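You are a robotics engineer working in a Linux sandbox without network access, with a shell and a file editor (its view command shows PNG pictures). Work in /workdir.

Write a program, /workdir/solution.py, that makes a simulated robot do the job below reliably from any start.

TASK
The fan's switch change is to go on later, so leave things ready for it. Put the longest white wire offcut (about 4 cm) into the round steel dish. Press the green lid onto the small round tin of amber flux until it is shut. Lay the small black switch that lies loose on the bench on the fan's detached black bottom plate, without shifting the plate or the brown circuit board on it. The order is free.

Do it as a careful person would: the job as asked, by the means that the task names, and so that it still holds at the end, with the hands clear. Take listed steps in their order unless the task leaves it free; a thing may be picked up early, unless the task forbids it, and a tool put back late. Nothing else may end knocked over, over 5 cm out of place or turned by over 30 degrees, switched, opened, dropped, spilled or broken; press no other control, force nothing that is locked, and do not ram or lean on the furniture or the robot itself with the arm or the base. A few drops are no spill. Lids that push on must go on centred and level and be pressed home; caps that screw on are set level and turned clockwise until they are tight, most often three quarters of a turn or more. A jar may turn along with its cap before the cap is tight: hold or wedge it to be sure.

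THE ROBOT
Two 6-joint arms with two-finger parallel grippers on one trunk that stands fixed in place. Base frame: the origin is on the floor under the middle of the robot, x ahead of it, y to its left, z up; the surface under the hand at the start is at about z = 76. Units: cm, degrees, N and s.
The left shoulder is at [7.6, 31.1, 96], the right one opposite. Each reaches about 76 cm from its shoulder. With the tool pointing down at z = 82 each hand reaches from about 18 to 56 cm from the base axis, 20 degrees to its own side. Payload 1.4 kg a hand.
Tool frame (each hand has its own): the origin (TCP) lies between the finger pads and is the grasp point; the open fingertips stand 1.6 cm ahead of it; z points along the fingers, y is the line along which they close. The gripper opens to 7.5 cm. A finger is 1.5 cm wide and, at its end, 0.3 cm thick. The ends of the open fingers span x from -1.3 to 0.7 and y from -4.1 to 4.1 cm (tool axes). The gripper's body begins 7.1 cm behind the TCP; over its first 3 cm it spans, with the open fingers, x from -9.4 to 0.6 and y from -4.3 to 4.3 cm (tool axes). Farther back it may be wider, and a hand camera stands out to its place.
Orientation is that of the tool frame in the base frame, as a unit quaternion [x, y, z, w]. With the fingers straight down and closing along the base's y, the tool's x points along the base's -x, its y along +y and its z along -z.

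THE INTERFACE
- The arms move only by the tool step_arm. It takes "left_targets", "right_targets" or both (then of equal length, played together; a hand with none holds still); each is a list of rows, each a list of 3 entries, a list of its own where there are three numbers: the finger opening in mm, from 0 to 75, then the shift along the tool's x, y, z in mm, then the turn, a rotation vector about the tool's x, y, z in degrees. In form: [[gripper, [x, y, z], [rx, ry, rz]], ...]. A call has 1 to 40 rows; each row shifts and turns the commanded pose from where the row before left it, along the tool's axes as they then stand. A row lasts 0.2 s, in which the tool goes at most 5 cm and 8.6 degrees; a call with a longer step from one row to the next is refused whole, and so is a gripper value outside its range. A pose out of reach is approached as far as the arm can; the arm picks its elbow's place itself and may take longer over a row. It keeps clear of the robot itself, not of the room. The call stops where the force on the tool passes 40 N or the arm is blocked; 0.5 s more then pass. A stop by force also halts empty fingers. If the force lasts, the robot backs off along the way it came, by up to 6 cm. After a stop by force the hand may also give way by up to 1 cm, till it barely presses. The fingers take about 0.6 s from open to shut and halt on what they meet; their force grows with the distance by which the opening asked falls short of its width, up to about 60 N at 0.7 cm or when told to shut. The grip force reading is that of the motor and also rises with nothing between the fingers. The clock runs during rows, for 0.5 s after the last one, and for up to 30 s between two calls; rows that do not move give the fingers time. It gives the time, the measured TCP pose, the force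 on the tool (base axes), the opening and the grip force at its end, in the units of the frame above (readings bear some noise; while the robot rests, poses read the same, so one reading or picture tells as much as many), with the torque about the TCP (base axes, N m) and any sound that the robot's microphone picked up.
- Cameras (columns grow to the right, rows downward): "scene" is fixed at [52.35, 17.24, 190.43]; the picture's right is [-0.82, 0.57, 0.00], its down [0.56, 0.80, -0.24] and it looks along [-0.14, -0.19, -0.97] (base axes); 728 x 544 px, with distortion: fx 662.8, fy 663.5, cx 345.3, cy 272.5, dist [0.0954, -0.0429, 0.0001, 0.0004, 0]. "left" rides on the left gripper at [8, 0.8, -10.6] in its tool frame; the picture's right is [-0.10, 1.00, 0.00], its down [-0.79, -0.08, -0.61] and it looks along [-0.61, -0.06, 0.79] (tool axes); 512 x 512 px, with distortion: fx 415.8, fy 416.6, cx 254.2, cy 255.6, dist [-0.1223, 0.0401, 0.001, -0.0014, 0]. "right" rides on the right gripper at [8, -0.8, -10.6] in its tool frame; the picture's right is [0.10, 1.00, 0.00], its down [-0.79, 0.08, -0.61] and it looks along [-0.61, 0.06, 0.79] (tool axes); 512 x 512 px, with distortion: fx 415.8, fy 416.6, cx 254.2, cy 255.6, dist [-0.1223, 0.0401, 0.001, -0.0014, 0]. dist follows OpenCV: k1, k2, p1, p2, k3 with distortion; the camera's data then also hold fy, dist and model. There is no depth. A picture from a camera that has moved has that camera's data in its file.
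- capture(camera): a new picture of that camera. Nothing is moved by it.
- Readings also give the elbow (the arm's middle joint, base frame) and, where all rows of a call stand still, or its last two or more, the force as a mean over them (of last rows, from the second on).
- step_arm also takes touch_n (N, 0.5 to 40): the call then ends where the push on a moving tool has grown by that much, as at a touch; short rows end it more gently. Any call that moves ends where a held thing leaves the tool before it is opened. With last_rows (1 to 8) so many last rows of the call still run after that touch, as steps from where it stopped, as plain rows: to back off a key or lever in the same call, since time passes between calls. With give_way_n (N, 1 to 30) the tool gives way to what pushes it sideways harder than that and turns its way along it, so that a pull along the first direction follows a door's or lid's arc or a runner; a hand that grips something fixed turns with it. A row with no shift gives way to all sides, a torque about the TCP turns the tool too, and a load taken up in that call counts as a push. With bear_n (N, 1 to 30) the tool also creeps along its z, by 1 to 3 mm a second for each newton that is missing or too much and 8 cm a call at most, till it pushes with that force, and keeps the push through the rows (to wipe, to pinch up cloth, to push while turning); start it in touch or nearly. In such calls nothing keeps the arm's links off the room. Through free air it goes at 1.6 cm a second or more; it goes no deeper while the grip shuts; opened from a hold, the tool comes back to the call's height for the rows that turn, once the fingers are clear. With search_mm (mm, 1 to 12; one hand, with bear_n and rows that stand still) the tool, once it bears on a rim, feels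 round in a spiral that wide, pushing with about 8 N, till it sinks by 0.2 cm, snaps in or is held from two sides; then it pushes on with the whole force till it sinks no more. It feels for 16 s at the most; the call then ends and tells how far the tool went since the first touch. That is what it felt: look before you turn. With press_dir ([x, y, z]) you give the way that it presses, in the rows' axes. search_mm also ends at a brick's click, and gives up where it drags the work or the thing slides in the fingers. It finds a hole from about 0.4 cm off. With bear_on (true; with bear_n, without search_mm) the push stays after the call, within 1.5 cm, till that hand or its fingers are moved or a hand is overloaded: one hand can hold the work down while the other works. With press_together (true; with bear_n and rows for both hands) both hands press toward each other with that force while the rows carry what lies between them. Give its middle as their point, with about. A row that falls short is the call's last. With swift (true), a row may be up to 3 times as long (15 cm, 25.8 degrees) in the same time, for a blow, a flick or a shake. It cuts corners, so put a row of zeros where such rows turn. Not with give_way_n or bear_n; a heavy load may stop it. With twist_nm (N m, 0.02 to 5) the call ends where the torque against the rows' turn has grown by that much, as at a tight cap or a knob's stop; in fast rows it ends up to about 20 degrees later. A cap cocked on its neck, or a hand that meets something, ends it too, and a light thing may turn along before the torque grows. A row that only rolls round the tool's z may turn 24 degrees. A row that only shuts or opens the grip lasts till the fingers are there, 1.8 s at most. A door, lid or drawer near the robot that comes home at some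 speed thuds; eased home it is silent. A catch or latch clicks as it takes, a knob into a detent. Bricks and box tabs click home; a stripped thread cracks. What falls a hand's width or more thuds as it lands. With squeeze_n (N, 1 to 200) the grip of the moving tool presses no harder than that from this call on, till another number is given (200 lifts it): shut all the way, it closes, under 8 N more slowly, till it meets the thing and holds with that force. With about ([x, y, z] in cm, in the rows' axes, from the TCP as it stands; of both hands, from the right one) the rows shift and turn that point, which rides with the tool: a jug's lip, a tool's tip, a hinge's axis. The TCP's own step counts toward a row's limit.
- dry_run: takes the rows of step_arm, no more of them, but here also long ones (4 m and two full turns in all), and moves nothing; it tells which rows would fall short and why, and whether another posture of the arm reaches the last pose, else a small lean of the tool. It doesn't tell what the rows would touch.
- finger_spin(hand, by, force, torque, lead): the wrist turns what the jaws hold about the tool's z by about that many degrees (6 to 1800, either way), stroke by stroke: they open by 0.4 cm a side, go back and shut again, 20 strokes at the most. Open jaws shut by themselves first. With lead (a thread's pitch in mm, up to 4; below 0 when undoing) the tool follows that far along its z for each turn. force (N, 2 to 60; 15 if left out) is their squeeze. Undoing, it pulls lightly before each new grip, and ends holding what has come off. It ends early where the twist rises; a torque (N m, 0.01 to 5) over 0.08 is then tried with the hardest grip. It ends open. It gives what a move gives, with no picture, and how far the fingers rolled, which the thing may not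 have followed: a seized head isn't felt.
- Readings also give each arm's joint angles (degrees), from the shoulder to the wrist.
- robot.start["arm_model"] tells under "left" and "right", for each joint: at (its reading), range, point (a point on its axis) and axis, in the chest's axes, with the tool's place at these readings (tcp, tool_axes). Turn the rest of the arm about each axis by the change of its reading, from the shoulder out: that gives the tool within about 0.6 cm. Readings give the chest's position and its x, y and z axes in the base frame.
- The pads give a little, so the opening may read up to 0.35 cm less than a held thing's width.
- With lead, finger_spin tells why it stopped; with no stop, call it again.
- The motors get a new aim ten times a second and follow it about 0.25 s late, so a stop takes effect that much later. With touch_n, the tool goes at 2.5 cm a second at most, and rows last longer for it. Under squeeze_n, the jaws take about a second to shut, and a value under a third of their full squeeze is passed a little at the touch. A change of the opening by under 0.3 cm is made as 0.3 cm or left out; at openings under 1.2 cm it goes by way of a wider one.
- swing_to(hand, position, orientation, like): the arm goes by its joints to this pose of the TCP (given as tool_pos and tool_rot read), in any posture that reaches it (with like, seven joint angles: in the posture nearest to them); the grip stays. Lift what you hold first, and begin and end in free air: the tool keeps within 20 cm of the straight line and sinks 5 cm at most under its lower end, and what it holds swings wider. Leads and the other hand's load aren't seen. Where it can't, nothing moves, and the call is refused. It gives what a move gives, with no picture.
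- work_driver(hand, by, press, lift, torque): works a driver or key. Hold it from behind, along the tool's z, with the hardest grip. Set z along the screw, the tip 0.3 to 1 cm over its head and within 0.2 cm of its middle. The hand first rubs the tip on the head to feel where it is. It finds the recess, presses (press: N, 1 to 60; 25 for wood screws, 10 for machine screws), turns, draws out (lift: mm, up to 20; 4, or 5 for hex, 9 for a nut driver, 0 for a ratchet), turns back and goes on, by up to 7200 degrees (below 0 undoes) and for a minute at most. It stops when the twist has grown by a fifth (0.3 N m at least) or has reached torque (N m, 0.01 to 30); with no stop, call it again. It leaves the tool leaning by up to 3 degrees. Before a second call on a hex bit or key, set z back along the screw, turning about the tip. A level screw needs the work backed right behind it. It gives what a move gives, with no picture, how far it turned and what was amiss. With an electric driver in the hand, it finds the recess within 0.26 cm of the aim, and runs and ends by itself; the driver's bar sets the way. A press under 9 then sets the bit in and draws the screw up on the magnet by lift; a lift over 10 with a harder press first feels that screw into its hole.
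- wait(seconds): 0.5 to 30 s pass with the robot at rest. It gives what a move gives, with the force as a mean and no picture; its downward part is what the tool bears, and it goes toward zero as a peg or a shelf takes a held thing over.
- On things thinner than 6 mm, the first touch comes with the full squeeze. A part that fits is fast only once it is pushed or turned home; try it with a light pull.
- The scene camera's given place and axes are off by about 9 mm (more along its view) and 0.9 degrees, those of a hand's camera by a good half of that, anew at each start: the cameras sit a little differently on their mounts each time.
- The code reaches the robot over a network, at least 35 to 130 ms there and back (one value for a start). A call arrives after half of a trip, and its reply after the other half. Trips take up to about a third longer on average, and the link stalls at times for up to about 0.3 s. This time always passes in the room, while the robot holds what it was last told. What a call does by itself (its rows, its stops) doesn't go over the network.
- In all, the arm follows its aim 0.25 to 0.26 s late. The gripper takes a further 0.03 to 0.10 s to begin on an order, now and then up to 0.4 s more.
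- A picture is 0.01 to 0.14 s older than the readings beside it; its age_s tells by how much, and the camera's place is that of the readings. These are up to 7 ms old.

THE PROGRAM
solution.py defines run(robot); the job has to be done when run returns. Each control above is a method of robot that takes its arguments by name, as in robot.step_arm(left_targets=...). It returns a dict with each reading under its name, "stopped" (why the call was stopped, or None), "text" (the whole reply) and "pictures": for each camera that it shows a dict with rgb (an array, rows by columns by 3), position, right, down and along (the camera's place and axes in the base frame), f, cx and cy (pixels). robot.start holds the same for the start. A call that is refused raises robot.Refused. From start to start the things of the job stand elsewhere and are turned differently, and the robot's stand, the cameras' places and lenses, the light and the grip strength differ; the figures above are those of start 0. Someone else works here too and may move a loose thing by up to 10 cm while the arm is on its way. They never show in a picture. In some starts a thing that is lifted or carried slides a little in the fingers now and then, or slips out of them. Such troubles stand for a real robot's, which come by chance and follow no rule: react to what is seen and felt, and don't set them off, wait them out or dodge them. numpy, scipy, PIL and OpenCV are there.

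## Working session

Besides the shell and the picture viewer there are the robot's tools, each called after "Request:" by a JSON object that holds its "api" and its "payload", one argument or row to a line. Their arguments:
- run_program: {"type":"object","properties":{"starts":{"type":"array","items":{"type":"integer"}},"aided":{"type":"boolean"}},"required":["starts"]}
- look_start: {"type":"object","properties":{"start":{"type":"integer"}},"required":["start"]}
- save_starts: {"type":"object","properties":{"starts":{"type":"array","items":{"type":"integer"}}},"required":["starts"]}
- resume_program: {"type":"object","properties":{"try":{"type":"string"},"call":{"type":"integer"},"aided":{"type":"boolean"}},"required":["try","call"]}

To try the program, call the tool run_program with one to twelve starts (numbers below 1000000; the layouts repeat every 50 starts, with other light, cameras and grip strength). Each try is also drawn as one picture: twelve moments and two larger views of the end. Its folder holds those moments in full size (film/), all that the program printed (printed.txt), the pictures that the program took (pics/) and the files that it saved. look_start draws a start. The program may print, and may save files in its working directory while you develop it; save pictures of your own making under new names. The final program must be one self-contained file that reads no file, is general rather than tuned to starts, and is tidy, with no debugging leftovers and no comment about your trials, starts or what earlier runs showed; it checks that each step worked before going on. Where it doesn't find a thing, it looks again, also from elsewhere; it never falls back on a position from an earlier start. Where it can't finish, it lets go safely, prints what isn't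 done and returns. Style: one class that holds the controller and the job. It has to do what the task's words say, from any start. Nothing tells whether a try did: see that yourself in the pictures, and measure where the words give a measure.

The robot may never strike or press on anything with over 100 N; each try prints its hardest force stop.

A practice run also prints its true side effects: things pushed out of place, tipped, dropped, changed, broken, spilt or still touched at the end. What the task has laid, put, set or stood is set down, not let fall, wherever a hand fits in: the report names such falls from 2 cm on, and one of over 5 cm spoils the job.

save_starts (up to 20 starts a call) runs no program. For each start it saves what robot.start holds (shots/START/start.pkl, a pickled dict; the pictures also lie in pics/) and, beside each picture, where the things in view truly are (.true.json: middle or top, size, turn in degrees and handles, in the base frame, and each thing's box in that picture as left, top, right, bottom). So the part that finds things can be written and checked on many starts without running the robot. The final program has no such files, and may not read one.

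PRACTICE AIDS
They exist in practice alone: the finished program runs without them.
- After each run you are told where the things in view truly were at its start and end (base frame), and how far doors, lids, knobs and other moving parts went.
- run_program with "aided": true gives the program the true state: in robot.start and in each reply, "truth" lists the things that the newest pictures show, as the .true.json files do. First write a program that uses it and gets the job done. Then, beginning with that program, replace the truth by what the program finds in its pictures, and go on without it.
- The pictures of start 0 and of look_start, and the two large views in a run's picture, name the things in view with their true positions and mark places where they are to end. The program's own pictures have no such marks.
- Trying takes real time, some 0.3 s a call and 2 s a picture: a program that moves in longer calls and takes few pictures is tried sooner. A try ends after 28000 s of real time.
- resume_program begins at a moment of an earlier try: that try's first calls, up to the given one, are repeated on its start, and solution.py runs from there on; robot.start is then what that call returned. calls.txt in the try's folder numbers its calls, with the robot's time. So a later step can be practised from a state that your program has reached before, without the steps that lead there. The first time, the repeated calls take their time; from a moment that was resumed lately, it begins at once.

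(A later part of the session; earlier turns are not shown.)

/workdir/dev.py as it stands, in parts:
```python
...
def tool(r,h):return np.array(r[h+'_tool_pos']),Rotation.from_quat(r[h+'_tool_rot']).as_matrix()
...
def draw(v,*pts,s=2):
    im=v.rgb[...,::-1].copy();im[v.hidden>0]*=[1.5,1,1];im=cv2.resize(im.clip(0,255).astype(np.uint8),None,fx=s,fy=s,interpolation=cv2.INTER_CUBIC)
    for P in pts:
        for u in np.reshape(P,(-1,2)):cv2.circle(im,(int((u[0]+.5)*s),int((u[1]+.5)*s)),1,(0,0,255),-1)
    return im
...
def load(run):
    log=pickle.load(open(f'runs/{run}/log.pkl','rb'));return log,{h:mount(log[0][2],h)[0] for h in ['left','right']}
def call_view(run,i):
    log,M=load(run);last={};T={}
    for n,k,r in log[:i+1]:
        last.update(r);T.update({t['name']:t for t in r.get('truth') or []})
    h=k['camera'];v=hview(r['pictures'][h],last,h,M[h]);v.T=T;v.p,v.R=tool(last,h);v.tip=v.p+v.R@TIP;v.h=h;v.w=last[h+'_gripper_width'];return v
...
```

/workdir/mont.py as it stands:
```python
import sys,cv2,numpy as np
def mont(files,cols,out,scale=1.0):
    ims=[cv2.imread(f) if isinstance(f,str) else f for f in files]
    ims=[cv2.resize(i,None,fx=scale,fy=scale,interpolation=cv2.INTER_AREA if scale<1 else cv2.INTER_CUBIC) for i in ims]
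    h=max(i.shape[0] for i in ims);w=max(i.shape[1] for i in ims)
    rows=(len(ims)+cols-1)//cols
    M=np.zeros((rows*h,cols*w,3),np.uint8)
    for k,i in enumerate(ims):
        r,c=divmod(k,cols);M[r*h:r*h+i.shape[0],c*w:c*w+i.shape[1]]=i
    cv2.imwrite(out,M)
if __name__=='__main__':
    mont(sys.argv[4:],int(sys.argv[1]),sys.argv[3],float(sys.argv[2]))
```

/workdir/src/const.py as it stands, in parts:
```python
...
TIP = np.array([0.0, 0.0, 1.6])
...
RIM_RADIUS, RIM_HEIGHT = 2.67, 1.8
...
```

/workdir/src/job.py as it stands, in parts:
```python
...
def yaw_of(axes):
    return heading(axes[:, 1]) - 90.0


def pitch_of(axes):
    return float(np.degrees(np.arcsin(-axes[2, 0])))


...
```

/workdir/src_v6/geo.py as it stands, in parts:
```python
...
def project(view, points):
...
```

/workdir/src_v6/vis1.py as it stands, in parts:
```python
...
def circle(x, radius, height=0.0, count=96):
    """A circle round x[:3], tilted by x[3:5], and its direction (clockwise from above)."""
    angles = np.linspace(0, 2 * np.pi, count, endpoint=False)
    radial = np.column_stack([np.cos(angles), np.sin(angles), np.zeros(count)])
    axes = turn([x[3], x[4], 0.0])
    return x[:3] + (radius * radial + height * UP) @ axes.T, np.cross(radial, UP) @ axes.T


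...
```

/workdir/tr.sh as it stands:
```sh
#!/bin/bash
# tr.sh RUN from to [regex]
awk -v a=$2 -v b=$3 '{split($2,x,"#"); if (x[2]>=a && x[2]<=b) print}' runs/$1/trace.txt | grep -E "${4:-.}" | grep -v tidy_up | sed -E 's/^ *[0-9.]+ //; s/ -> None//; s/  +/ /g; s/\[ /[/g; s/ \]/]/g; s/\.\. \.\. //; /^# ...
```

Request:
{"api": "run_program", "payload": {
  "starts": [92,42,112,32],
  "aided": true
}}

```text
start 92: the program ran to its end; ended at 297 s after 282 calls; force stops 0; side effects: none; picture: runs/037_start92/film.png
truly, at the start (base frame, cm): white wire offcut middle [45.3, 13.6, 76.2], turned 21.0 degrees; screw dish middle [60.0, 27.0, 78.1], turned -90.0 degrees; flux tin lid middle [39.0, -5.2, 76.4], turned 30.0 degrees; flux tin middle [40.2, 23.4, 76.9], turned -98.0 degrees; new power switch middle [46.9, 1.1, 76.7], turned -17.0 degrees; fan bottom plate middle [65.4, -6.4, 78.7], turned -68.0 degrees; torch charging plug middle [33.8, -30.1, 79.7], turned -90.0 degrees; torch slider middle [28.1, -30.5, 79.2], slid to 0.0 (shut 0.0, open 0.7); yellow torch middle [29.9, -30.5, 77.5], turned -90.0 degrees; new power switch button middle [48.4, 0.7, 76.4], slid to -0.0 (shut 0.0, open 0.3); soldering iron switch middle [29.9, -38.5, 80.0], turned to -12.0 degrees (shut -12.0, open 12.0); power strip switch middle [39.0, -38.5, 80.0], turned to 12.0 degrees (shut -12.0, open 12.0); red meter lead middle [55.3, 45.4, 76.3]; teal cross screwdriver middle [69.3, 21.2, 77.4], turned 38.0 degrees; worn power switch button middle [63.1, -17.8, 80.7], slid to -0.0 (shut 0.0, open 0.3); worn power switch middle [63.9, -16.4, 80.5], turned -118.0 degrees
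truly, at the end (base frame, cm): white wire offcut middle [59.0, 27.3, 77.6], turned -2.0 degrees; screw dish middle [60.0, 27.0, 78.1], turned -90.0 degrees; flux tin lid middle [40.2, 23.4, 77.6], turned 65.0 degrees; flux tin middle [40.2, 23.4, 76.9], turned -98.0 degrees; new power switch middle [61.0, -3.2, 80.7], turned -155.0 degrees; fan bottom plate middle [65.4, -6.4, 78.7], turned -68.0 degrees; soldering iron plug middle [30.3, -45.8, 81.0], turned -90.0 degrees; soldering iron switch middle [29.9, -38.5, 80.0], turned to -12.0 degrees (shut -12.0, open 12.0); power strip plug middle [39.3, -45.8, 81.0], turned -90.0 degrees; power strip switch middle [39.0, -38.5, 80.0], turned to 12.0 degrees (shut -12.0, open 12.0); torch slider middle [28.1, -30.5, 79.2], slid to 0.0 (shut 0.0, open 0.7); torch charging plug middle [33.8, -30.1, 79.7], turned -90.0 degrees; yellow torch middle [29.9, -30.5, 77.5], turned -90.0 degrees; power strip cord middle [49.5, -38.5, 79.0]; soldering iron cord middle [41.4, -49.6, 66.2]; red meter lead middle [55.3, 45.4, 76.3]
truly, parts that move: torch slider slides from 0 (shut) to 7 (open) mm: 0 at the start, 0 to 0 on the way, 0 at the end; new power switch button slides from 0 (shut) to 3 (open) mm: -0 at the start, -0 to -0 on the way, -0 at the end; soldering iron switch turns from -12 (shut) to 12 (open) degrees: -12 at the start, -12 to -12 on the way, -12 at the end; power strip switch turns from -12 (shut) to 12 (open) degrees: 12 at the start, 12 to 12 on the way, 12 at the end; worn power switch button slides from 0 (shut) to 3 (open) mm: -0 at the start, -0 to -0 on the way, -0 at the end; voltmeter dial turns from 0 (shut) to 90 (open) degrees: 0 at the start, 0 to 0 on the way, 0 at the end; night lamp slider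 slides from 0 (shut) to 5 (open) mm: 0 at the start, 0 to 0 on the way, 0 at the end; fan speed slider slides from 0 (shut) to 5 (open) mm: 0 at the start, 0 to 0 on the way, 0 at the end
Done.
['102:the right hand has no safe way to the plate', "212:the switch isn't where it was"] t 296.6 calls 283 real 273

start 42: the program ran to its end; ended at 211 s after 201 calls; force stops 0; side effects: none; picture: runs/037_start42/film.png
truly, at the start (base frame, cm): white wire offcut middle [45.3, 13.6, 76.2], turned 21.0 degrees; screw dish middle [60.0, 27.0, 78.1], turned -90.0 degrees; flux tin lid middle [39.0, -5.2, 76.4], turned 30.0 degrees; flux tin middle [40.2, 23.4, 76.9], turned -98.0 degrees; new power switch middle [46.9, 1.1, 76.7], turned -17.0 degrees; fan bottom plate middle [65.4, -6.4, 78.7], turned -68.0 degrees; torch charging plug middle [33.8, -30.1, 79.7], turned -90.0 degrees; torch slider middle [28.1, -30.5, 79.2], slid to 0.0 (shut 0.0, open 0.7); new power switch button middle [48.4, 0.7, 76.4], slid to -0.0 (shut 0.0, open 0.3); yellow torch middle [29.9, -30.5, 77.5], turned -90.0 degrees; soldering iron switch middle [29.9, -38.5, 80.0], turned to -12.0 degrees (shut -12.0, open 12.0); teal cross screwdriver middle [69.3, 21.2, 77.4], turned 38.0 degrees; red meter lead middle [55.3, 45.4, 76.3]; power strip switch middle [39.0, -38.5, 80.0], turned to 12.0 degrees (shut -12.0, open 12.0); solder wire middle [69.8, 17.5, 76.7]; worn power switch button middle [63.1, -17.8, 80.7], slid to -0.0 (shut 0.0, open 0.3)
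truly, at the end (base frame, cm): white wire offcut middle [59.3, 27.3, 77.6], turned -2.0 degrees; screw dish middle [60.0, 27.0, 78.1], turned -90.0 degrees; flux tin lid middle [40.2, 23.4, 77.6], turned 80.0 degrees; flux tin middle [40.2, 23.4, 76.9], turned -98.0 degrees; new power switch middle [60.6, -3.2, 80.7], turned 29.0 degrees; fan bottom plate middle [65.4, -6.4, 78.7], turned -68.0 degrees; soldering iron plug middle [30.3, -45.8, 81.0], turned -90.0 degrees; soldering iron switch middle [29.9, -38.5, 80.0], turned to -12.0 degrees (shut -12.0, open 12.0); power strip plug middle [39.3, -45.8, 81.0], turned -90.0 degrees; power strip switch middle [39.0, -38.5, 80.0], turned to 12.0 degrees (shut -12.0, open 12.0); torch slider middle [28.1, -30.5, 79.2], slid to 0.0 (shut 0.0, open 0.7); torch charging plug middle [33.8, -30.1, 79.7], turned -90.0 degrees; yellow torch middle [29.9, -30.5, 77.5], turned -90.0 degrees; power strip cord middle [49.5, -38.5, 79.0]; soldering iron cord middle [41.4, -49.6, 66.2]; red meter lead middle [55.3, 45.4, 76.3]
truly, parts that move: torch slider slides from 0 (shut) to 7 (open) mm: 0 at the start, 0 to 0 on the way, 0 at the end; new power switch button slides from 0 (shut) to 3 (open) mm: -0 at the start, -0 to -0 on the way, -0 at the end; soldering iron switch turns from -12 (shut) to 12 (open) degrees: -12 at the start, -12 to -12 on the way, -12 at the end; power strip switch turns from -12 (shut) to 12 (open) degrees: 12 at the start, 12 to 12 on the way, 12 at the end; worn power switch button slides from 0 (shut) to 3 (open) mm: -0 at the start, -0 to -0 on the way, -0 at the end; fan speed slider slides from 0 (shut) to 5 (open) mm: 0 at the start, 0 to 0 on the way, 0 at the end; night lamp slider slides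 from 0 (shut) to 5 (open) mm: 0 at the start, 0 to 0 on the way, 0 at the end
Done.
["116:the lid isn't where it was"] t 211.2 calls 202 real 201

start 112: the program ran to its end; ended at 459 s after 415 calls; force stops 0; side effects: none; picture: runs/037_start112/film.png
truly, at the start (base frame, cm): white wire offcut middle [44.4, 1.7, 76.2], turned -119.0 degrees; screw dish middle [55.0, 22.0, 78.1], turned -90.0 degrees; flux tin lid middle [36.4, -18.1, 76.4], turned 6.0 degrees; flux tin middle [23.6, 13.6, 76.9], turned -114.0 degrees; new power switch middle [40.1, -23.9, 76.7], turned 100.0 degrees; fan bottom plate middle [60.4, -11.4, 78.7], turned -68.0 degrees; new power switch button middle [39.8, -22.3, 76.4], slid to -0.0 (shut 0.0, open 0.3); torch charging plug middle [28.8, -35.1, 79.7], turned -90.0 degrees; yellow torch middle [24.9, -35.5, 77.5], turned -90.0 degrees; soldering iron switch middle [24.9, -43.5, 80.0], turned to -12.0 degrees (shut -12.0, open 12.0); power strip switch middle [34.0, -43.5, 80.0], turned to 12.0 degrees (shut -12.0, open 12.0); worn power switch button middle [58.1, -22.8, 80.7], slid to -0.0 (shut 0.0, open 0.3); worn power switch middle [58.9, -21.4, 80.5], turned -118.0 degrees; charger lead middle [51.5, -36.1, 77.8]; power strip cord middle [44.5, -43.5, 79.0]; fan speed slider middle [60.5, -21.9, 81.2], slid to 0.0 (shut 0.0, open 0.5)
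truly, at the end (base frame, cm): white wire offcut middle [54.0, 21.7, 77.6], turned -9.0 degrees; screw dish middle [55.0, 22.0, 78.1], turned -90.0 degrees; flux tin lid middle [23.5, 13.7, 77.6], turned 58.0 degrees; flux tin middle [23.5, 13.7, 76.9], turned -114.0 degrees; new power switch middle [54.7, -9.0, 80.7], turned 28.0 degrees; fan bottom plate middle [60.4, -11.4, 78.7], turned -68.0 degrees; soldering iron plug middle [25.3, -50.8, 81.0], turned -90.0 degrees; soldering iron switch middle [24.9, -43.5, 80.0], turned to -12.0 degrees (shut -12.0, open 12.0); power strip plug middle [34.3, -50.8, 81.0], turned -90.0 degrees; power strip switch middle [34.0, -43.5, 80.0], turned to 12.0 degrees (shut -12.0, open 12.0); torch charging plug middle [28.8, -35.1, 79.7], turned -90.0 degrees; torch slider middle [23.1, -35.5, 79.2], slid to 0.0 (shut 0.0, open 0.7); yellow torch middle [24.9, -35.5, 77.5], turned -90.0 degrees; power strip cord middle [44.5, -43.5, 79.0]; red meter lead middle [50.3, 40.4, 76.3]; soldering iron cord middle [36.4, -54.6, 66.2]
truly, parts that move: new power switch button slides from 0 (shut) to 3 (open) mm: -0 at the start, -0 to -0 on the way, -0 at the end; soldering iron switch turns from -12 (shut) to 12 (open) degrees: -12 at the start, -12 to -12 on the way, -12 at the end; power strip switch turns from -12 (shut) to 12 (open) degrees: 12 at the start, 12 to 12 on the way, 12 at the end; worn power switch button slides from 0 (shut) to 3 (open) mm: -0 at the start, -0 to -0 on the way, -0 at the end; fan speed slider slides from 0 (shut) to 5 (open) mm: 0 at the start, 0 to 0 on the way, 0 at the end; torch slider slides from 0 (shut) to 7 (open) mm: 0 at the start, 0 to 0 on the way, 0 at the end; night lamp slider slides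 from 0 (shut) to 5 (open) mm: 0 at the start, 0 to 0 on the way, 0 at the end; voltmeter dial turns from 0 (shut) to 90 (open) degrees: 0 at the start, 0 to 0 on the way, 0 at the end
Done.
["129:the tin isn't under the lid", "156:the lid isn't where it was", "191:the tin isn't under the lid", '303:the right arm fell short', 'relay', '343:the lid sat askew on the tin'] t 458.3 calls 416 real 426

start 32: the program ran to its end; ended at 188 s after 172 calls; force stops 0; side effects: none; picture: runs/037_start32/film.png
truly, at the start (base frame, cm): white wire offcut middle [42.8, 27.8, 76.2], turned -103.0 degrees; screw dish middle [55.0, 27.0, 78.1], turned -90.0 degrees; flux tin lid middle [28.7, -3.7, 76.4], turned -73.0 degrees; flux tin middle [34.1, 7.8, 76.9], turned 39.0 degrees; new power switch middle [37.2, -2.0, 76.7], turned -81.0 degrees; fan bottom plate middle [60.4, -6.4, 78.7], turned -68.0 degrees; new power switch button middle [37.5, -3.6, 76.4], slid to -0.0 (shut 0.0, open 0.3); yellow torch middle [24.9, -30.5, 77.5], turned -90.0 degrees; teal cross screwdriver middle [64.3, 21.2, 77.4], turned 38.0 degrees; red meter lead middle [50.3, 45.4, 76.3]; worn power switch button middle [58.1, -17.8, 80.7], slid to -0.0 (shut 0.0, open 0.3); worn power switch middle [58.9, -16.4, 80.5], turned -118.0 degrees; red battery connector middle [61.1, -7.2, 80.7], turned -68.0 degrees; black battery wire middle [61.1, -3.9, 79.6]; red battery wire middle [62.3, -6.0, 81.5]; power strip switch middle [34.0, -38.5, 80.0], turned to 12.0 degrees (shut -12.0, open 12.0)
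truly, at the end (base frame, cm): white wire offcut middle [53.9, 26.9, 77.6], turned 171.0 degrees; screw dish middle [55.0, 27.0, 78.1], turned -90.0 degrees; flux tin lid middle [34.1, 7.8, 77.6], turned -56.0 degrees; flux tin middle [34.1, 7.8, 76.9], turned 39.0 degrees; new power switch middle [55.6, -3.6, 80.7], turned -152.0 degrees; fan bottom plate middle [60.4, -6.4, 78.7], turned -68.0 degrees; soldering iron plug middle [25.3, -45.8, 81.0], turned -90.0 degrees; power strip plug middle [34.3, -45.8, 81.0], turned -90.0 degrees; soldering iron switch middle [24.9, -38.5, 80.0], turned to -12.0 degrees (shut -12.0, open 12.0); power strip switch middle [34.0, -38.5, 80.0], turned to 12.0 degrees (shut -12.0, open 12.0); torch charging plug middle [28.8, -30.1, 79.7], turned -90.0 degrees; torch slider middle [23.1, -30.5, 79.2], slid to 0.0 (shut 0.0, open 0.7); yellow torch middle [24.9, -30.5, 77.5], turned -90.0 degrees; power strip cord middle [44.5, -38.5, 79.0]; red meter lead middle [50.3, 45.4, 76.3]; soldering iron cord middle [36.4, -49.6, 66.2]
truly, parts that move: new power switch button slides from 0 (shut) to 3 (open) mm: -0 at the start, -0 to -0 on the way, -0 at the end; worn power switch button slides from 0 (shut) to 3 (open) mm: -0 at the start, -0 to -0 on the way, -0 at the end; power strip switch turns from -12 (shut) to 12 (open) degrees: 12 at the start, 12 to 12 on the way, 12 at the end; voltmeter dial turns from 0 (shut) to 90 (open) degrees: 0 at the start, 0 to 0 on the way, 0 at the end; soldering iron switch turns from -12 (shut) to 12 (open) degrees: -12 at the start, -12 to -12 on the way, -12 at the end; torch slider slides from 0 (shut) to 7 (open) mm: 0 at the start, 0 to 0 on the way, 0 at the end; night lamp slider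 slides from 0 (shut) to 5 (open) mm: 0 at the start, 0 to 0 on the way, 0 at the end
Done.
[] t 188.1 calls 173 real 182
```

```bash
cd /workdir && ./tr.sh 037_start92 48 125 'lower|sight|XX|pick|release|choose|carry' 200; echo; ./tr.sh 037_start92 195 283 'lower|sight|XX|pick|release|choose|carry' 200
```

```text
#48 choose right switch [47.2 -0.55 85.] -> <36,20,0>
#51 sight switch view 7.00 -> [49.28 4.9 76.] y-15 s0.45 TRUE [46.9, 1.1, 76.7] y-17.0 t16
#51 choose left plate [63.34 0.14 80.] -> <-28,40,0>
#51 choose right switch [49.28 4.9 76.] -> <-15,30,-0>
#53 sight switch view 3.50 -> [48.46 2.87 76.] y-20 s0.41 TRUE [46.9, 1.1, 76.7] y-17.0 t16
#55 sight switch view 2.50 -> [48.23 2.6 76.] y-20 s0.40 TRUE [46.9, 1.1, 76.7] y-17.0 t16
#57 sight switch view 2.50 -> [47.87 2.64 76.] y-20 s0.36 TRUE [46.9, 1.1, 76.7] y-17.0 t16
#66 lower right [47.87 2.64 76.] 2.60 -> True tip [47.93 2.69 77.6] lag 1.45 w 3.17 F 4.2 sink 0.00
#66 sight switch view 3.66 -> [47.16 2.74 76.] y-20 s0.35 TRUE [46.9, 1.1, 76.7] y-17.0 t16
#69 sight switch view 2.50 -> [47.43 3.19 76.] y-20 s0.43 TRUE [46.9, 1.1, 76.7] y-17.0 t16
#71 sight switch view 2.50 -> [46.4 3.06 76.] y-15 s0.35 TRUE [46.9, 1.1, 76.7] y-17.0 t16
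#82 lower right [46.4 3.06 76.] 2.60 -> True tip [46.49 3.08 76.46] lag 0.81 w 3.17 F 3.4 sink 1.16
#82 sight switch view 2.56 -> [47.19 2.86 76.] y-15 s0.36 TRUE [46.9, 1.1, 76.7] y-17.0 t16
#85 sight switch view 2.50 -> [47.37 3.22 76.] y-20 s0.40 TRUE [46.9, 1.1, 76.7] y-17.0 t16
#87 sight switch view 2.50 -> [46.11 3.18 76.] y-15 s0.33 TRUE [46.9, 1.1, 76.7] y-17.0 t16
#98 lower right [46.11 3.18 76.] 2.60 -> True tip [46.23 3.34 76.42] lag 0.77 w 3.17 F 3.3 sink 1.22
#98 sight switch view 2.50 -> [46.56 3.04 76.] y-15 s0.36 TRUE [46.9, 1.1, 76.7] y-17.0 t16
#102 pick right switch .. tip [45.95 3.1 78.38] lag -1.07 w 0.88 F -3.2 sink 1.22
#102 XX choose OutOfReach('the right hand has no safe way to the plate')
#103 carry right [46.22 3.32 79.65] <-15,30,0> tip [45.94 3.07 78.47] lag -1.18 w 0.88 F -3.0 sink 1.22
#122 lower right [46.22 3.32 76.45] 2.60 -> True tip [46.48 3.55 76.25] lag 1.35 w 0.86 F 5.0 sink 1.22
#125 release right tip [46.28 2.94 78.42] lag -0.98 w 2.26 F -1.2 sink 1.22

#205 choose right switch [47.5 -0.25 85.] -> <36,20,-0>
#208 sight switch view 7.00 -> [49.46 5.26 76.] y-10 s0.40 TRUE [47.2, 1.3, 76.7] y-11.0 t16
#208 choose left plate [63.22 0.2 80.] -> <-28,40,0>
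#208 choose right switch [49.46 5.26 76.] -> <-10,30,0>
#210 sight switch view 3.50 -> [48.91 3.23 76.] y-10 s0.38 TRUE [47.2, 1.3, 76.7] y-11.0 t16
#212 XX sight Setback("the switch isn't where it was")
#215 choose right switch [48.6 -9.6 85.] -> <26,10,0>
#218 sight switch view 3.00 -> [48.37 -11.45 76.] y150 s0.54 TRUE [49.3, -8.5, 76.7] y148.0 t16
#218 choose right plate [62.99 -0.26 80.] -> <28,40,0>
#218 choose right switch [50.33 -5.93 76.] -> <-30,30,0>
#220 sight switch view 3.50 -> [50.05 -6.75 76.] y145 s0.52 TRUE [49.3, -8.5, 76.7] y148.0 t16
#222 sight switch view 2.50 -> [50.09 -7.29 76.] y145 s0.53 TRUE [49.3, -8.5, 76.7] y148.0 t16
#224 sight switch view 2.50 -> [50.09 -7.56 76.] y145 s0.50 TRUE [49.3, -8.5, 76.7] y148.0 t16
#235 lower right [50.09 -7.56 76.] 2.60 -> True tip [50.11 -7.55 77.23] lag 1.58 w 3.17 F 5.6 sink 0.00 TRUE lid-tin [0. 0. 0.7] t0
#235 sight switch view 3.30 -> [49.11 -6.97 76.] y145 s0.48 TRUE [49.3, -8.5, 76.7] y148.0 t16
#238 sight switch view 2.50 -> [49.56 -6.7 76.] y145 s0.47 TRUE [49.3, -8.5, 76.7] y148.0 t16
#240 sight switch view 2.50 -> [49.29 -7.02 76.] y145 s0.50 TRUE [49.3, -8.5, 76.7] y148.0 t16
#254 lower right [49.29 -7.02 76.] 2.60 -> True tip [49.34 -6.98 76.4] lag 1.50 w 3.17 F 4.0 sink 0.80 TRUE lid-tin [0. 0. 0.7] t0
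#254 sight switch view 2.53 -> [49.36 -7. 76.] y145 s0.47 TRUE [49.3, -8.5, 76.7] y148.0 t16
#258 pick right switch .. tip [49.05 -7.13 78.51] lag -1.01 w 1.33 F -1.9 sink 0.77
#258 choose right plate [62.99 -0.26 80.] -> <28,40,0>
#260 carry right [59. -2.34 83.4] <28,40,0> tip [58.94 -2.1 83.99] lag 0.59 w 1.33 F 0.5 sink 0.77
#261 sight plate view 5.00 -> [65.73 -5.02 77.] y24 s0.63 TRUE [65.4, -6.4, 78.7] y-68.0 t0
#262 carry right [60.66 -2.24 84.2] <28,40,0> tip [60.79 -1.93 84.84] lag 0.64 w 1.33 F -0.1 sink 0.77
#274 lower right [60.66 -2.24 81.] 2.60 -> True tip [61.18 -2.16 81.48] lag 1.85 w 1.33 F 3.1 sink 0.77 TRUE lid-tin [0. 0. 0.7] t0
#277 release right tip [60.4 -2.67 82.68] lag -1.45 w 2.73 F -3.1 sink 0.77 TRUE lid-tin [0. 0. 0.7] t0
```

```bash
cd /workdir && ./tr.sh 037_start112 0 420 'lower|sight|XX|pick|release|lid_over|carry|survey|press' 210 | grep -v "sight switch" | tail -n +8 | cut -c1-230
```

```text
#25 pick left wire .. tip [43.84 0.54 78.25] lag -0.94 w 0.32 F -2.5 sink 0.16
#26 carry left [52.08 20.86 82.5] <-11,16,-0> tip [51.65 20.72 81.89] lag -0.61 w 0.32 F -0.5 sink 0.16
#27 sight dish view 5.00 -> [55.43 21.27 76.] y0 s0.59 TRUE [55.0, 22.0, 78.1] y-90.0 t0
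#29 carry left [54.45 21.47 80.7] <-11,16,-0> tip [54.64 21.31 81.44] lag 0.74 w 0.32 F 1.9 sink 0.16
#39 lower left [54.45 21.47 77.5] 2.60 -> True tip [54.35 21.51 77.8] lag 1.20 w 0.32 F 3.9 sink 0.16
#42 release left tip [53.93 21.63 80.14] lag -0.95 w 1.74 F -2.3 sink 0.16
#47 survey plate [58.7 -14.9 76.] y24 s0.93; dish [52.4 18.2 76.] y0 s0.67; lid [34.6 -22.4 76.] y0 s0.41; tin [21.4 9.6 76.] y0 s1.00; switch [38.2 -27.55 76.] y0 s0.14
#70 lower right [39.4 -23.44 76.] 2.60 -> True tip [39.45 -23.4 76.08] lag 1.18 w 3.25 F 8.1 sink 0.00
#74 pick right switch .. tip [39.02 -23.68 78.78] lag -0.49 w 1.36 F -1.4 sink -0.14
#75 carry right [53.27 -9.21 83.4] <24,28,0> tip [53.21 -9.37 83.71] lag 0.31 w 1.36 F -0.2 sink -0.14
#76 sight plate view 5.00 -> [59.39 -12.2 76.75] y12 s0.70 TRUE [60.4, -11.4, 78.7] y-68.0 t0
#77 carry right [55.01 -8.43 83.95] <24,28,0> tip [55.1 -8.47 84.29] lag 0.34 w 1.36 F -0.3 sink -0.14
#90 lower right [55.01 -8.43 80.75] 2.60 -> True tip [54.98 -8.41 80.6] lag 1.52 w 1.36 F 5.9 sink -0.14
#93 release right tip [54.61 -8.89 82.4] lag -1.17 w 2.75 F -3.2 sink -0.14
#98 survey plate [58.7 -14.9 76.] y24 s0.94; dish [52.4 18.2 76.] y0 s0.66; lid [34.6 -22.4 76.] y0 s0.41; tin [21.4 9.6 76.] y0 s0.99
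#101 sight lid view 7.00 -> [36.82 -17.71 76.04] y0 s0.95 t[-0.2 0.08] TRUE [36.4, -18.1, 76.4] y6.0 t0
#103 sight lid view 3.50 -> [36.31 -17.42 75.94] y0 s1.00 t[0.56 0.87] TRUE [36.4, -18.1, 76.4] y6.0 t0
#105 sight lid view 2.50 -> [36.2 -17.41 75.84] y0 s0.99 t[1.1 0.12] TRUE [36.4, -18.1, 76.4] y6.0 t0
#107 sight lid view 2.50 -> [36.18 -17.5 75.9] y0 s0.96 t[1.24 0.3] TRUE [36.4, -18.1, 76.4] y6.0 t0
#117 lower right [36.18 -17.5 75.9] 2.60 -> True tip [36.06 -17.5 76.07] lag 1.03 w 7.48 F 7.4 sink 0.00
#117 sight lid view 2.55 -> [36.18 -17.5 75.95] y0 s0.96 t[1.24 0.29] TRUE [36.4, -18.1, 76.4] y6.0 t0
#121 pick right lid .. tip [35.62 -17.6 78.6] lag -0.57 w 5.83 F -2.3 sink -0.05
#122 carry right [24.39 16.13 82.8] <67,5,1> tip [24.51 16.22 82.94] lag 0.14 w 5.83 F -1.0 sink -0.05
#123 sight tin view 5.00 -> [22.72 15.18 77.27] y0 s0.68 t[2. 1.49] TRUE [23.6, 13.6, 76.9] y-114.0 t0
#129 XX lid_over_rim Setback("the tin isn't under the lid")
#130 carry right [36.06 -17.5 79.37] <22,5,1> tip [35.99 -17.48 78.93] lag -0.44 w 5.71 F -2.3 sink -0.05
#143 lower right [36.06 -17.5 76.17] 2.60 -> True tip [36.18 -17.39 76.11] lag 0.97 w 5.71 F 6.8 sink -0.05
#146 release right tip [35.66 -17.93 79.08] lag -0.57 w 7.13 F -2.9 sink -0.05
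#149 survey plate [58.7 -14.9 76.] y24 s0.93; dish [52.4 18.2 76.] y0 s0.66; lid [34.6 -22.2 76.] y0 s0.40; tin [21.4 9.6 76.] y0 s1.00
#152 sight lid view 7.00 -> [36.68 -17.5 76.06] y0 s0.96 t[0.03 0.44] TRUE [36.3, -17.9, 76.4] y0.0 t0
#154 sight lid view 3.50 -> [36.16 -17.14 75.98] y0 s1.00 t[0.42 1.11] TRUE [36.3, -17.9, 76.4] y0.0 t0
#156 XX sight Setback("the lid isn't where it was")
#159 survey plate [58.7 -14.9 76.] y24 s0.90; dish [52.4 18.2 76.] y0 s0.67; lid [40.2 -19. 76.] y0 s0.41; tin [21.4 9.6 76.] y0 s1.00
#162 sight lid view 7.00 -> [42.46 -14.55 76.12] y0 s1.00 t[-0.35 -0.11] TRUE [42.1, -14.8, 76.4] y0.0 t0
#164 sight lid view 3.50 -> [41.95 -14.09 75.96] y0 s1.00 t[0.34 0.84] TRUE [42.1, -14.8, 76.4] y0.0 t0
#166 sight lid view 2.50 -> [41.9 -14.09 75.86] y0 s1.00 t[1.53 0.16] TRUE [42.1, -14.8, 76.4] y0.0 t0
#168 sight lid view 2.50 -> [41.84 -14.24 75.92] y0 s0.97 t[0.74 0.12] TRUE [42.1, -14.8, 76.4] y0.0 t0
#179 lower right [41.84 -14.24 75.92] 2.60 -> True tip [41.86 -14.26 76.12] lag 1.30 w 7.48 F 5.7 sink 0.00
#179 sight lid view 2.50 -> [41.84 -14.24 75.93] y0 s0.97 t[0.71 0.11] TRUE [42.1, -14.8, 76.4] y0.0 t0
#183 pick right lid .. tip [41.39 -14.37 78.44] lag -0.73 w 5.71 F -1.7 sink -0.00
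#184 carry right [24.43 15.9 82.8] <67,5,1> tip [24.74 16.19 83.15] lag 0.35 w 5.71 F -0.6 sink -0.00
#185 sight tin view 5.00 -> [22.81 15.34 77.35] y0 s0.68 t[2.07 1.37] TRUE [23.6, 13.6, 76.9] y-114.0 t0
#191 XX lid_over_rim Setback("the tin isn't under the lid")
#193 carry right [41.83 -14.2 79.37] <23,5,1> tip [41.61 -14.21 79.12] lag -0.25 w 5.71 F -0.3 sink -0.00
#206 lower right [41.83 -14.2 76.17] 2.60 -> True tip [42.12 -14.08 76.08] lag 1.17 w 5.71 F 5.2 sink -0.00
#209 release right tip [41.69 -14.62 78.73] lag -0.68 w 7.10 F -2.1 sink -0.00
#212 survey plate [58.7 -14.9 76.] y24 s0.91; dish [52.4 18.2 76.] y0 s0.66; lid [40.4 -18.6 76.] y0 s0.42; tin [21.4 9.6 76.] y0 s1.01
#215 sight lid view 7.00 -> [42.63 -14.2 76.1] y0 s1.00 t[-0.43 -0.05] TRUE [42.3, -14.5, 76.4] y-1.0 t0
#217 sight lid view 3.50 -> [42.13 -13.77 75.98] y0 s1.00 t[0.29 0.99] TRUE [42.3, -14.5, 76.4] y-1.0 t0
#219 sight lid view 2.50 -> [42.05 -13.72 75.88] y0 s1.00 t[1.24 0.5] TRUE [42.3, -14.5, 76.4] y-1.0 t0
#221 sight lid view 2.50 -> [42.06 -13.88 75.87] y0 s0.95 t[1.01 0.05] TRUE [42.3, -14.5, 76.4] y-1.0 t0
#232 lower right [42.06 -13.88 75.87] 2.60 -> True tip [42.08 -13.87 76.13] lag 1.30 w 7.48 F 4.9 sink 0.00
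#232 sight lid view 2.50 -> [42.06 -13.88 75.87] y0 s0.95 t[1. 0.02] TRUE [42.3, -14.5, 76.4] y-1.0 t0
#236 pick right lid .. tip [41.69 -14. 78.46] lag -0.67 w 5.71 F -2.6 sink -0.00
#238 carry right [24.4 15.85 82.8] <67,5,1> tip [24.53 15.79 83.13] lag 0.33 w 5.71 F -0.8 sink -0.00
#239 sight tin view 5.00 -> [22.46 14.63 76.7] y0 s0.73 t[1.67 1.54] TRUE [23.6, 13.6, 76.9] y-114.0 t0
#241 lid_over_rim right [22.46 14.63 78.5] -> [22.44 14.42 81.65 -0.05 0.05] [22.51 14.36 78.48] tip [22.58 14.66 81.75] lag -0.52 w 5.71 F 0.9 sink -0.00 TRUE lid-tin [-0.1 0.4 4.2] t3 askew 4.9
#244 lid_over_rim right [22.51 14.36 78.48] -> [22.42 14.34 81.1 0.04 0.01] [22.68 14.32 78.45] tip [22.56 14.55 81.23] lag -0.67 w 5.71 F -0.4 sink -0.00 TRUE lid-tin [-0.3 0.3 3.7] t2 askew 1.0
#247 lid_over_rim right [22.68 14.32 78.45] -> [22.66 14.4 80.52 0.05 0.01] [22.8 14.27 78.43] tip [22.79 14.61 80.65] lag -0.26 w 5.71 F 0.4 sink -0.00 TRUE lid-tin [-0.1 0.4 3.1] t3 askew 1.3
#261 lower right [22.99 14.42 78.55] 1.20 -> True tip [23.05 14.59 78.73] lag 1.32 w 5.71 F 4.0 sink -0.00 TRUE lid-tin [0.2 0.3 1.3] t0
#264 release right tip [22.72 13.66 81.08] lag -0.83 w 7.10 F -2.1 sink -0.00 TRUE lid-tin [0.1 0.5 1.1] t11
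#265 sight lid view 2.50 -> [22.82 14.5 78.65] y0 s0.91 t[-8.5 6.55] TRUE [23.7, 14.1, 78.0] y42.0 t11
#279 lower right [22.94 14.77 79.5] 1.50 -> True tip [22.94 14.81 79.4] lag 1.45 w 0.00 F 5.2 sink -0.00 TRUE lid-tin [0.1 0.5 1.1] t11
#303 XX press_lid Setback('the right arm fell short')
#306 survey plate [58.7 -14.9 76.] y24 s0.91; dish [52.4 18.2 76.] y0 s0.65; lid [21.2 9.6 76.] y0 s0.40; tin [48.4 31.8 76.] y0 s0.44
#309 sight lid view 7.00 -> [23.42 12.45 77.51] y0 s0.94 t[-12.07 2.5] TRUE [23.7, 14.0, 78.0] y42.0 t10
#311 sight lid view 3.50 -> [23.69 12.67 77.78] y0 s0.89 t[-12.06 -2.36] TRUE [23.7, 14.0, 78.0] y42.0 t10
#313 sight lid view 2.50 -> [23.54 12.75 77.78] y0 s0.90 t[-9.96 -0.44] TRUE [23.7, 14.0, 78.0] y42.0 t10
#315 sight lid view 2.50 -> [23.44 12.87 77.79] y0 s0.88 t[-10.35 2.04] TRUE [23.7, 14.0, 78.0] y42.0 t10
#323 lower left [23.44 12.87 77.79] 0.00 -> False tip [23.49 12.83 77.78] lag 0.30 w 7.51 F 2.5 sink 0.00 TRUE lid-tin [0.1 0.4 1.1] t10
#323 sight lid view 2.50 -> [23.44 12.87 77.79] y0 s0.88 t[-10.25 1.9] TRUE [23.7, 14.0, 78.0] y42.0 t10
#326 pick left lid .. tip [23.32 13. 80.47] lag -0.31 w 5.86 F -3.0 sink 0.00
#327 carry left [34. 0. 79.2] <-47,1,1> tip [34.15 0.04 79.57] lag 0.37 w 5.86 F 0.0 sink 0.00
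#338 lower left [34. 0. 76.] 2.60 -> True tip [33.99 -0.03 76.26] lag 1.32 w 5.86 F 4.7 sink 0.00
#341 release left tip [33.78 0.64 78.7] lag -0.74 w 7.28 F -3.7 sink 0.00
#343 XX shut_tin Setback('the lid sat askew on the tin')
#344 survey plate [58.7 -14.9 76.] y24 s0.91; dish [52.4 18.2 76.] y0 s0.65; lid [32.4 -3.4 76.] y0 s0.40; tin [21.2 9.6 76.] y0 s1.03
#347 sight lid view 7.00 -> [34.4 -0.88 76.22] y0 s1.00 t[-3.12 -1.35] TRUE [34.5, 0.9, 76.4] y57.0 t0
#349 sight lid view 3.50 -> [34.43 -0.4 76.22] y0 s1.00 t[0.07 -1.15] TRUE [34.5, 0.9, 76.4] y57.0 t0
#351 sight lid view 2.50 -> [34.28 -0.29 76.08] y0 s1.00 t[-1.11 -0.96] TRUE [34.5, 0.9, 76.4] y57.0 t0
#353 sight lid view 2.50 -> [34.28 -0.22 76.08] y0 s1.00 t[-2.14 -0.45] TRUE [34.5, 0.9, 76.4] y57.0 t0
#364 lower left [34.28 -0.22 76.08] 2.60 -> True tip [34.36 -0.24 76.26] lag 1.23 w 7.25 F 5.2 sink 0.00
#364 sight lid view 2.69 -> [34.28 -0.22 75.89] y0 s1.00 t[-2.12 -0.47] TRUE [34.5, 0.9, 76.4] y57.0 t0
#368 pick left lid .. tip [34. 0.04 78.32] lag -0.77 w 5.74 F -2.2 sink 0.19
#369 carry left [24.15 10.36 82.8] <-62,1,1> tip [24.35 10.29 82.61] lag -0.19 w 5.74 F -0.3 sink 0.19
#370 sight tin view 5.00 -> [23.2 12.56 75.57] y0 s0.72 t[-1.65 -0.53] TRUE [23.4, 13.8, 76.9] y-114.0 t0
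#373 lid_over_rim left [23.2 12.56 77.37] -> [23.2 12.52 81.25 0.03 -0.02] [23.21 12.6 77.37] tip [23.35 12.35 81.37] lag -0.00 w 5.74 F 0.8 sink 0.19 TRUE lid-tin [0.2 -0.4 4.9] t1 askew 3.6
#376 lid_over_rim left [23.21 12.6 77.37] -> [23.27 12.53 80.08 0.01 -0.05] [23.21 12.62 77.37] tip [23.41 12.4 80.28] lag 0.28 w 5.74 F 1.3 sink 0.19 TRUE lid-tin [0.2 -0.3 3.8] t0 askew 3.3
#378 lid_over_rim left [23.21 12.62 77.37] -> [23.2 12.64 79.47 0.01 -0.05] [23.18 12.64 77.38] tip [23.34 12.5 79.66] lag 0.29 w 5.74 F 2.7 sink 0.19 TRUE lid-tin [0.1 -0.2 3.2] t0 askew 3.4
#391 lower left [23.31 12.56 77.57] 1.20 -> True tip [23.31 12.6 77.06] lag 0.94 w 5.71 F 8.1 sink 0.19 TRUE lid-tin [0. 0. 0.8] t0
#394 release left tip [23.1 12.92 80.29] lag -0.33 w 7.10 F -2.5 sink 0.19 TRUE lid-tin [0. 0. 0.8] t0
#395 sight lid view 2.50 -> [23.23 12.56 77.11] y0 s0.80 t[-1.88 -0.17] TRUE [23.5, 13.7, 77.7] y58.0 t0
#406 lower left [23.37 12.3 77.91] 1.50 -> True tip [23.37 12.28 77.97] lag 0.86 w 0.00 F 6.5 sink 0.19 TRUE lid-tin [0. 0. 0.8] t0
#412 press_lid left tip [23.38 12.61 80.97] lag -0.29 w 0.00 F -1.9 sink 0.19 TRUE lid-tin [0. 0. 0.7] t0
#415 survey plate [58.7 -14.9 76.] y24 s0.90; dish [52.4 18.2 76.] y0 s0.67; lid [21. 9.4 76.] y0 s0.39; tin [48.4 31.8 76.] y0 s0.45
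```

```bash
cd /workdir && cat > t57.py <<'EOF'
from dev import *
run='037_start112'
ims=[]
for i,rim,t in ((123,[22.72,15.18,79.07],[2,1.49]),(129,[22.72,15.18,79.07],[2,1.49]),(239,[22.46,14.63,78.5],[1.67,1.54]),(241,[22.51,14.36,78.48],[1.67,1.54])):
    v=call_view(run,i); print(i,v.tip)
    im=draw(v,project(v,circle(np.r_[rim,np.radians(t)],RIM_RADIUS)[0]),s=2)
    ims.append(im[0:560,200:900])
cv2.imwrite('v/a.png',np.vstack([np.hstack(ims[:2]),np.hstack(ims[2:])]))
EOF
python3 t57.py; ./tr.sh 037_start112 98 122 choose; ./tr.sh 023_start112 0 400 'sight tin|lid_over|XX|lower.*1.20|pick .* lid'
```

```text
123 [24.51 16.22 82.89]
129 [23.02 15.94 83.02]
239 [24.53 15.79 83.13]
241 [22.58 14.66 81.74]
#98 choose right lid [34.6 -22.4 85.] -> <15,0,0>
#101 choose right lid [36.82 -17.71 76.04] -> <22,5,-0>
#86 lower right [55.15 -8.29 80.5] 1.50 -> True tip [55.14 -8.22 80.6] lag 1.20 w 1.33 F 4.7
#117 pick right lid .. tip [35.75 -17.59 78.57] lag -0.55 w 5.83 F -2.0
#119 sight tin view 5.00 -> [22.61 14.89 77.01] y0 s0.66 t[1.67 1.45] 
#123 lid_over_rim right [22.61 14.89 78.81] -> [22.58 14.91 82.41 -0.06 0.03] [22.41 14.29 78.74] tip [22.71 15.13 82.48] lag -0.17 w 5.71 F -0.3 askew 5.0
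#127 lid_over_rim right [22.41 14.29 78.74] -> [22.41 14.35 81.34 0.03 0.01] [22.74 14.18 78.67] tip [22.53 14.54 81.47] lag -0.70 w 5.71 F -1.1 askew 0.9
#129 lid_over_rim right [22.74 14.18 78.67] -> [22.73 14.11 80.84 0.03 0.02] [22.77 14.2 78.63] tip [22.85 14.31 80.96] lag -0.60 w 5.71 F -1.0 askew 0.6
#144 lower right [22.94 14.33 78.75] 1.20 -> True tip [22.9 14.33 78.74] lag 0.94 w 5.71 F 4.3
```

View /workdir/v/a.png

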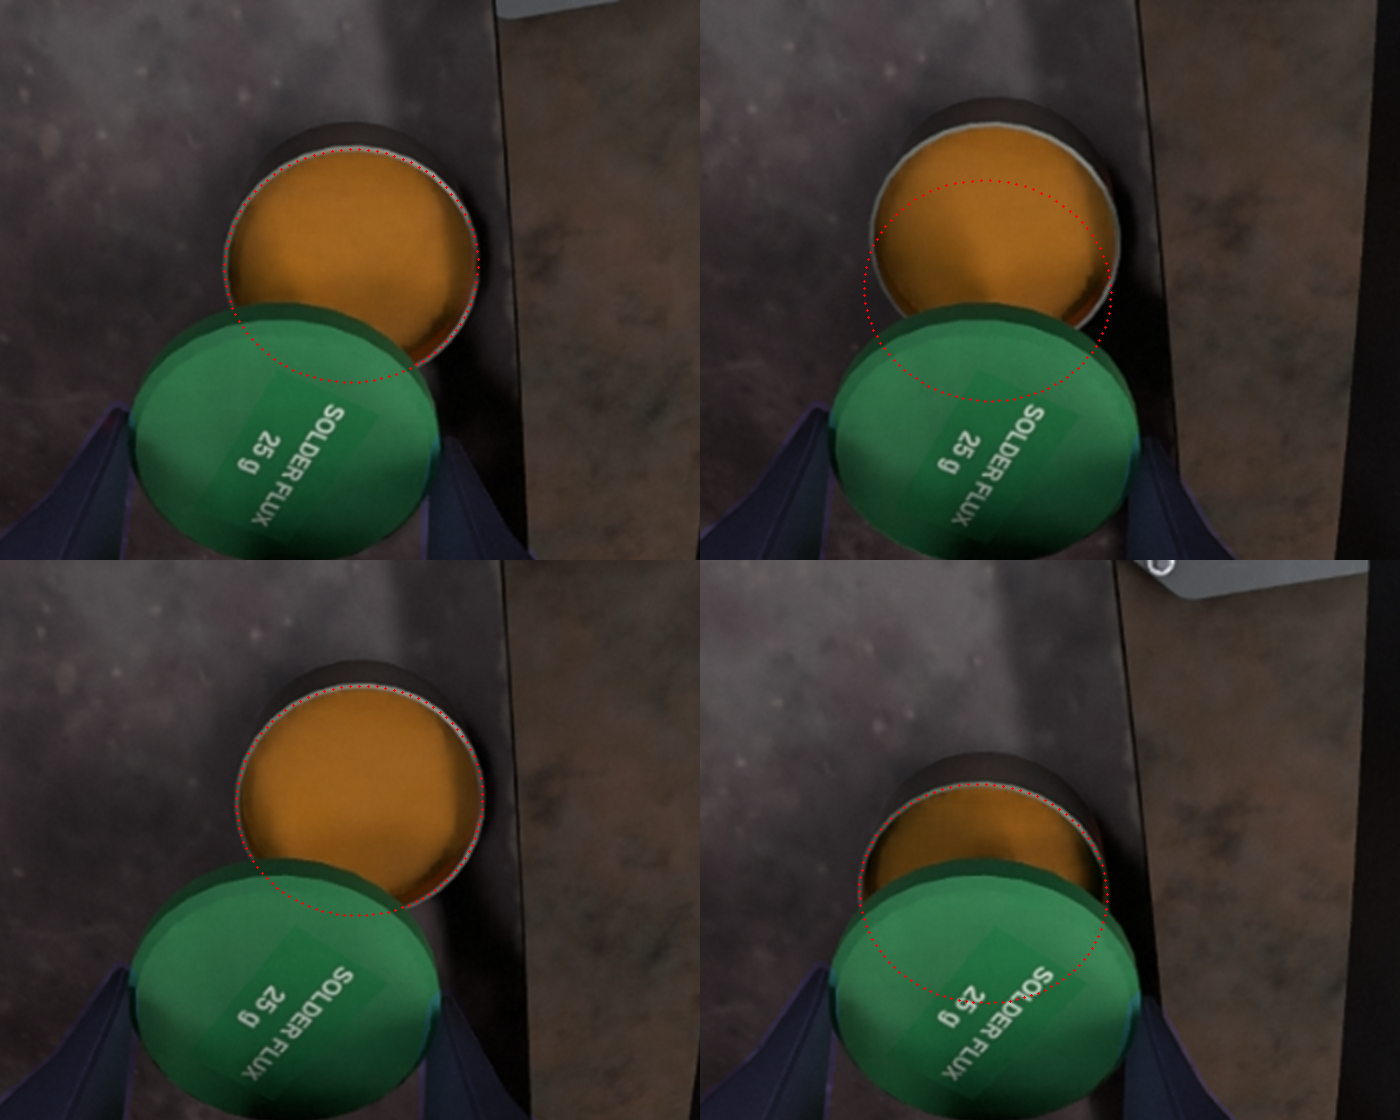

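```bash
cd /workdir && cat > t58.py <<'EOF'
from dev import *
log,_=load('037_start112')
for i in list(range(121,130))+list(range(237,248))+list(range(279,304,3)):
    n,k,r=log[i]
    if n!='step_arm': continue
    p,R=tool(r,'right'); rows=k['right_targets']
    print(i,len(rows),'tip',p+R@TIP,'<%.1f %.1f %.1f>'%(yaw_of(R),pitch_of(R),np.degrees(np.arcsin(R[2,1]))),'F',np.array(r['right_wrist_force']),'q',np.array(r['right_joint angles']),'el',np.array(r['right_elbow']))
print(log[0][2]['arm_model']['right']['range'])
EOF
python3 t58.py
```

```text
121 4 tip [ 35.62 -17.6   78.54] <21.6 4.2 1.1> F [ 0.1  0.2 -2.3] q [ 22.1  27.8   0.  112.3  35.7  89.    0.6] el [ 19.31 -24.62 119.38]
122 18 tip [24.51 16.22 82.89] <67.1 5.3 0.9> F [-2.7 -9.1 -1. ] q [67.8 70.7  0.  23.7 80.3 89.1  0.8] el [ 16.21  -5.1  104.7 ]
124 2 tip [22.95 15.45 82.72] <67.6 5.1 1.0> F [2.1 3.9 1.4] q [69.1 62.4  0.  40.5 72.  89.1  1.6] el [ 15.09  -6.3  108.2 ]
125 1 tip [22.57 14.63 81.78] <67.5 3.4 1.0> F [ 4.1  8.1 -0.4] q [69.1 61.8  0.  43.9 70.9 89.1  1.6] el [ 14.99  -6.39 108.51]
126 1 tip [23.   15.84 83.47] <67.6 6.1 1.0> F [-3.5 -7.1 -0.3] q [69.2 62.2  0.  39.1 72.6 89.1  1.7] el [ 15.    -6.3  108.29]
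127 1 tip [22.48 14.56 81.12] <67.6 3.0 1.0> F [ 5.9 14.5  0. ] q [69.2 62.2  0.  44.7 70.1 89.1  1.7] el [ 15.    -6.3  108.29]
128 1 tip [23.02 15.94 83.02] <67.6 6.1 1.1> F [ -3.9 -11.6  -0.8] q [69.2 62.5  0.  39.5 71.9 89.1  1.7] el [ 14.99  -6.19 108.22]
237 1 tip [ 41.68 -13.99  79.14] <23.3 3.5 1.0> F [-0.1  0.9 -1.8] q [23.6 40.8  0.  88.8 46.9 89.   0.3] el [ 23.6  -22.29 116.  ]
238 18 tip [24.53 15.79 83.13] <67.2 5.1 1.0> F [ -4.4 -11.9  -0.8] q [67.6 67.8  0.  28.9 78.1 89.   0.5] el [ 16.1   -5.59 106.  ]
240 3 tip [22.58 14.66 81.74] <67.7 3.7 1.1> F [ 4.9 10.7  0.9] q [69.1 61.4  0.  44.8 70.1 89.   1.5] el [ 15.01  -6.49 108.6 ]
242 1 tip [22.53 14.77 81.71] <67.5 8.6 1.6> F [ 5.1 12.2 -0.6] q [69.1 53.8  0.  58.9 58.7 88.6  1.7] el [ 14.29  -8.19 111.61]
243 1 tip [22.56 14.55 81.23] <67.5 8.5 1.6> F [ 1.7  6.8 -0.4] q [68.9 53.6  0.  60.3 57.6 88.6  1.7] el [ 14.4   -8.3  111.71]
245 1 tip [22.69 14.64 80.96] <67.4 8.8 1.7> F [ 3.2 10.3 -0.4] q [68.8 53.6  0.  60.9 56.6 88.6  1.6] el [ 14.4   -8.3  111.71]
246 1 tip [22.79 14.61 80.65] <67.4 8.9 1.6> F [0.9 4.2 0.4] q [68.7 53.7  0.  61.6 55.8 88.6  1.5] el [ 14.4  -8.3 111.6]
279 1 tip [22.94 14.81 79.4 ] <67.5 10.2 1.6> F [2.1 3.4 5.2] q [68.6 53.7  0.  64.5 51.7 88.5  1.4] el [ 14.53  -8.29 111.6 ]
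282 1 tip [22.94 14.78 79.44] <67.5 12.4 1.8> F [3.7 9.1 5.1] q [68.6 50.9  0.  69.5 47.2 88.5  1.4] el [ 14.18  -9.08 112.61]
285 1 tip [22.87 14.73 79.43] <67.7 14.3 1.8> F [2.6 6.2 5.9] q [68.7 48.7  0.  73.8 43.2 88.5  1.4] el [ 13.9  -9.7 113.4]
288 1 tip [22.86 14.69 79.38] <67.8 16.1 1.8> F [2.1 4.1 9.5] q [68.6 46.8  0.  77.5 39.6 88.5  1.4] el [ 13.7  -10.22 114.12]
291 1 tip [22.81 14.67 79.33] <67.8 17.8 1.8> F [ 0.9  3.6 12.8] q [68.7 45.1  0.  80.9 36.1 88.6  1.4] el [ 13.5  -10.72 114.6 ]
294 1 tip [22.73 14.65 79.25] <67.9 19.3 1.7> F [ 0.7  2.3 16.2] q [68.8 43.8  0.  83.7 33.2 88.6  1.5] el [ 13.3  -11.1  115.09]
297 1 tip [22.71 14.64 79.22] <68.0 20.7 1.9> F [ 0.6  2.3 18.9] q [68.8 42.6  0.  86.2 30.5 88.6  1.5] el [ 13.2  -11.49 115.39]
300 1 tip [22.82 14.6  79.11] <67.8 21.8 1.9> F [ 0.4 -0.6 24.4] q [68.7 41.8  0.  88.2 28.2 88.6  1.5] el [ 13.11 -11.69 115.68]
303 4 tip [22.75 14.26 81.66] <67.5 8.2 1.6> F [ 2.7  5.7 -2.2] q [68.6 53.1  0.  60.3 58.4 88.6  1.2] el [ 14.41  -8.5  111.91]
[[-148.0, 173.0], [-88.0, 118.0], [0.0, 0.0], [2.0, 175.0], [-88.0, 88.0], [2.0, 178.0], [-118.0, 118.0]]
```

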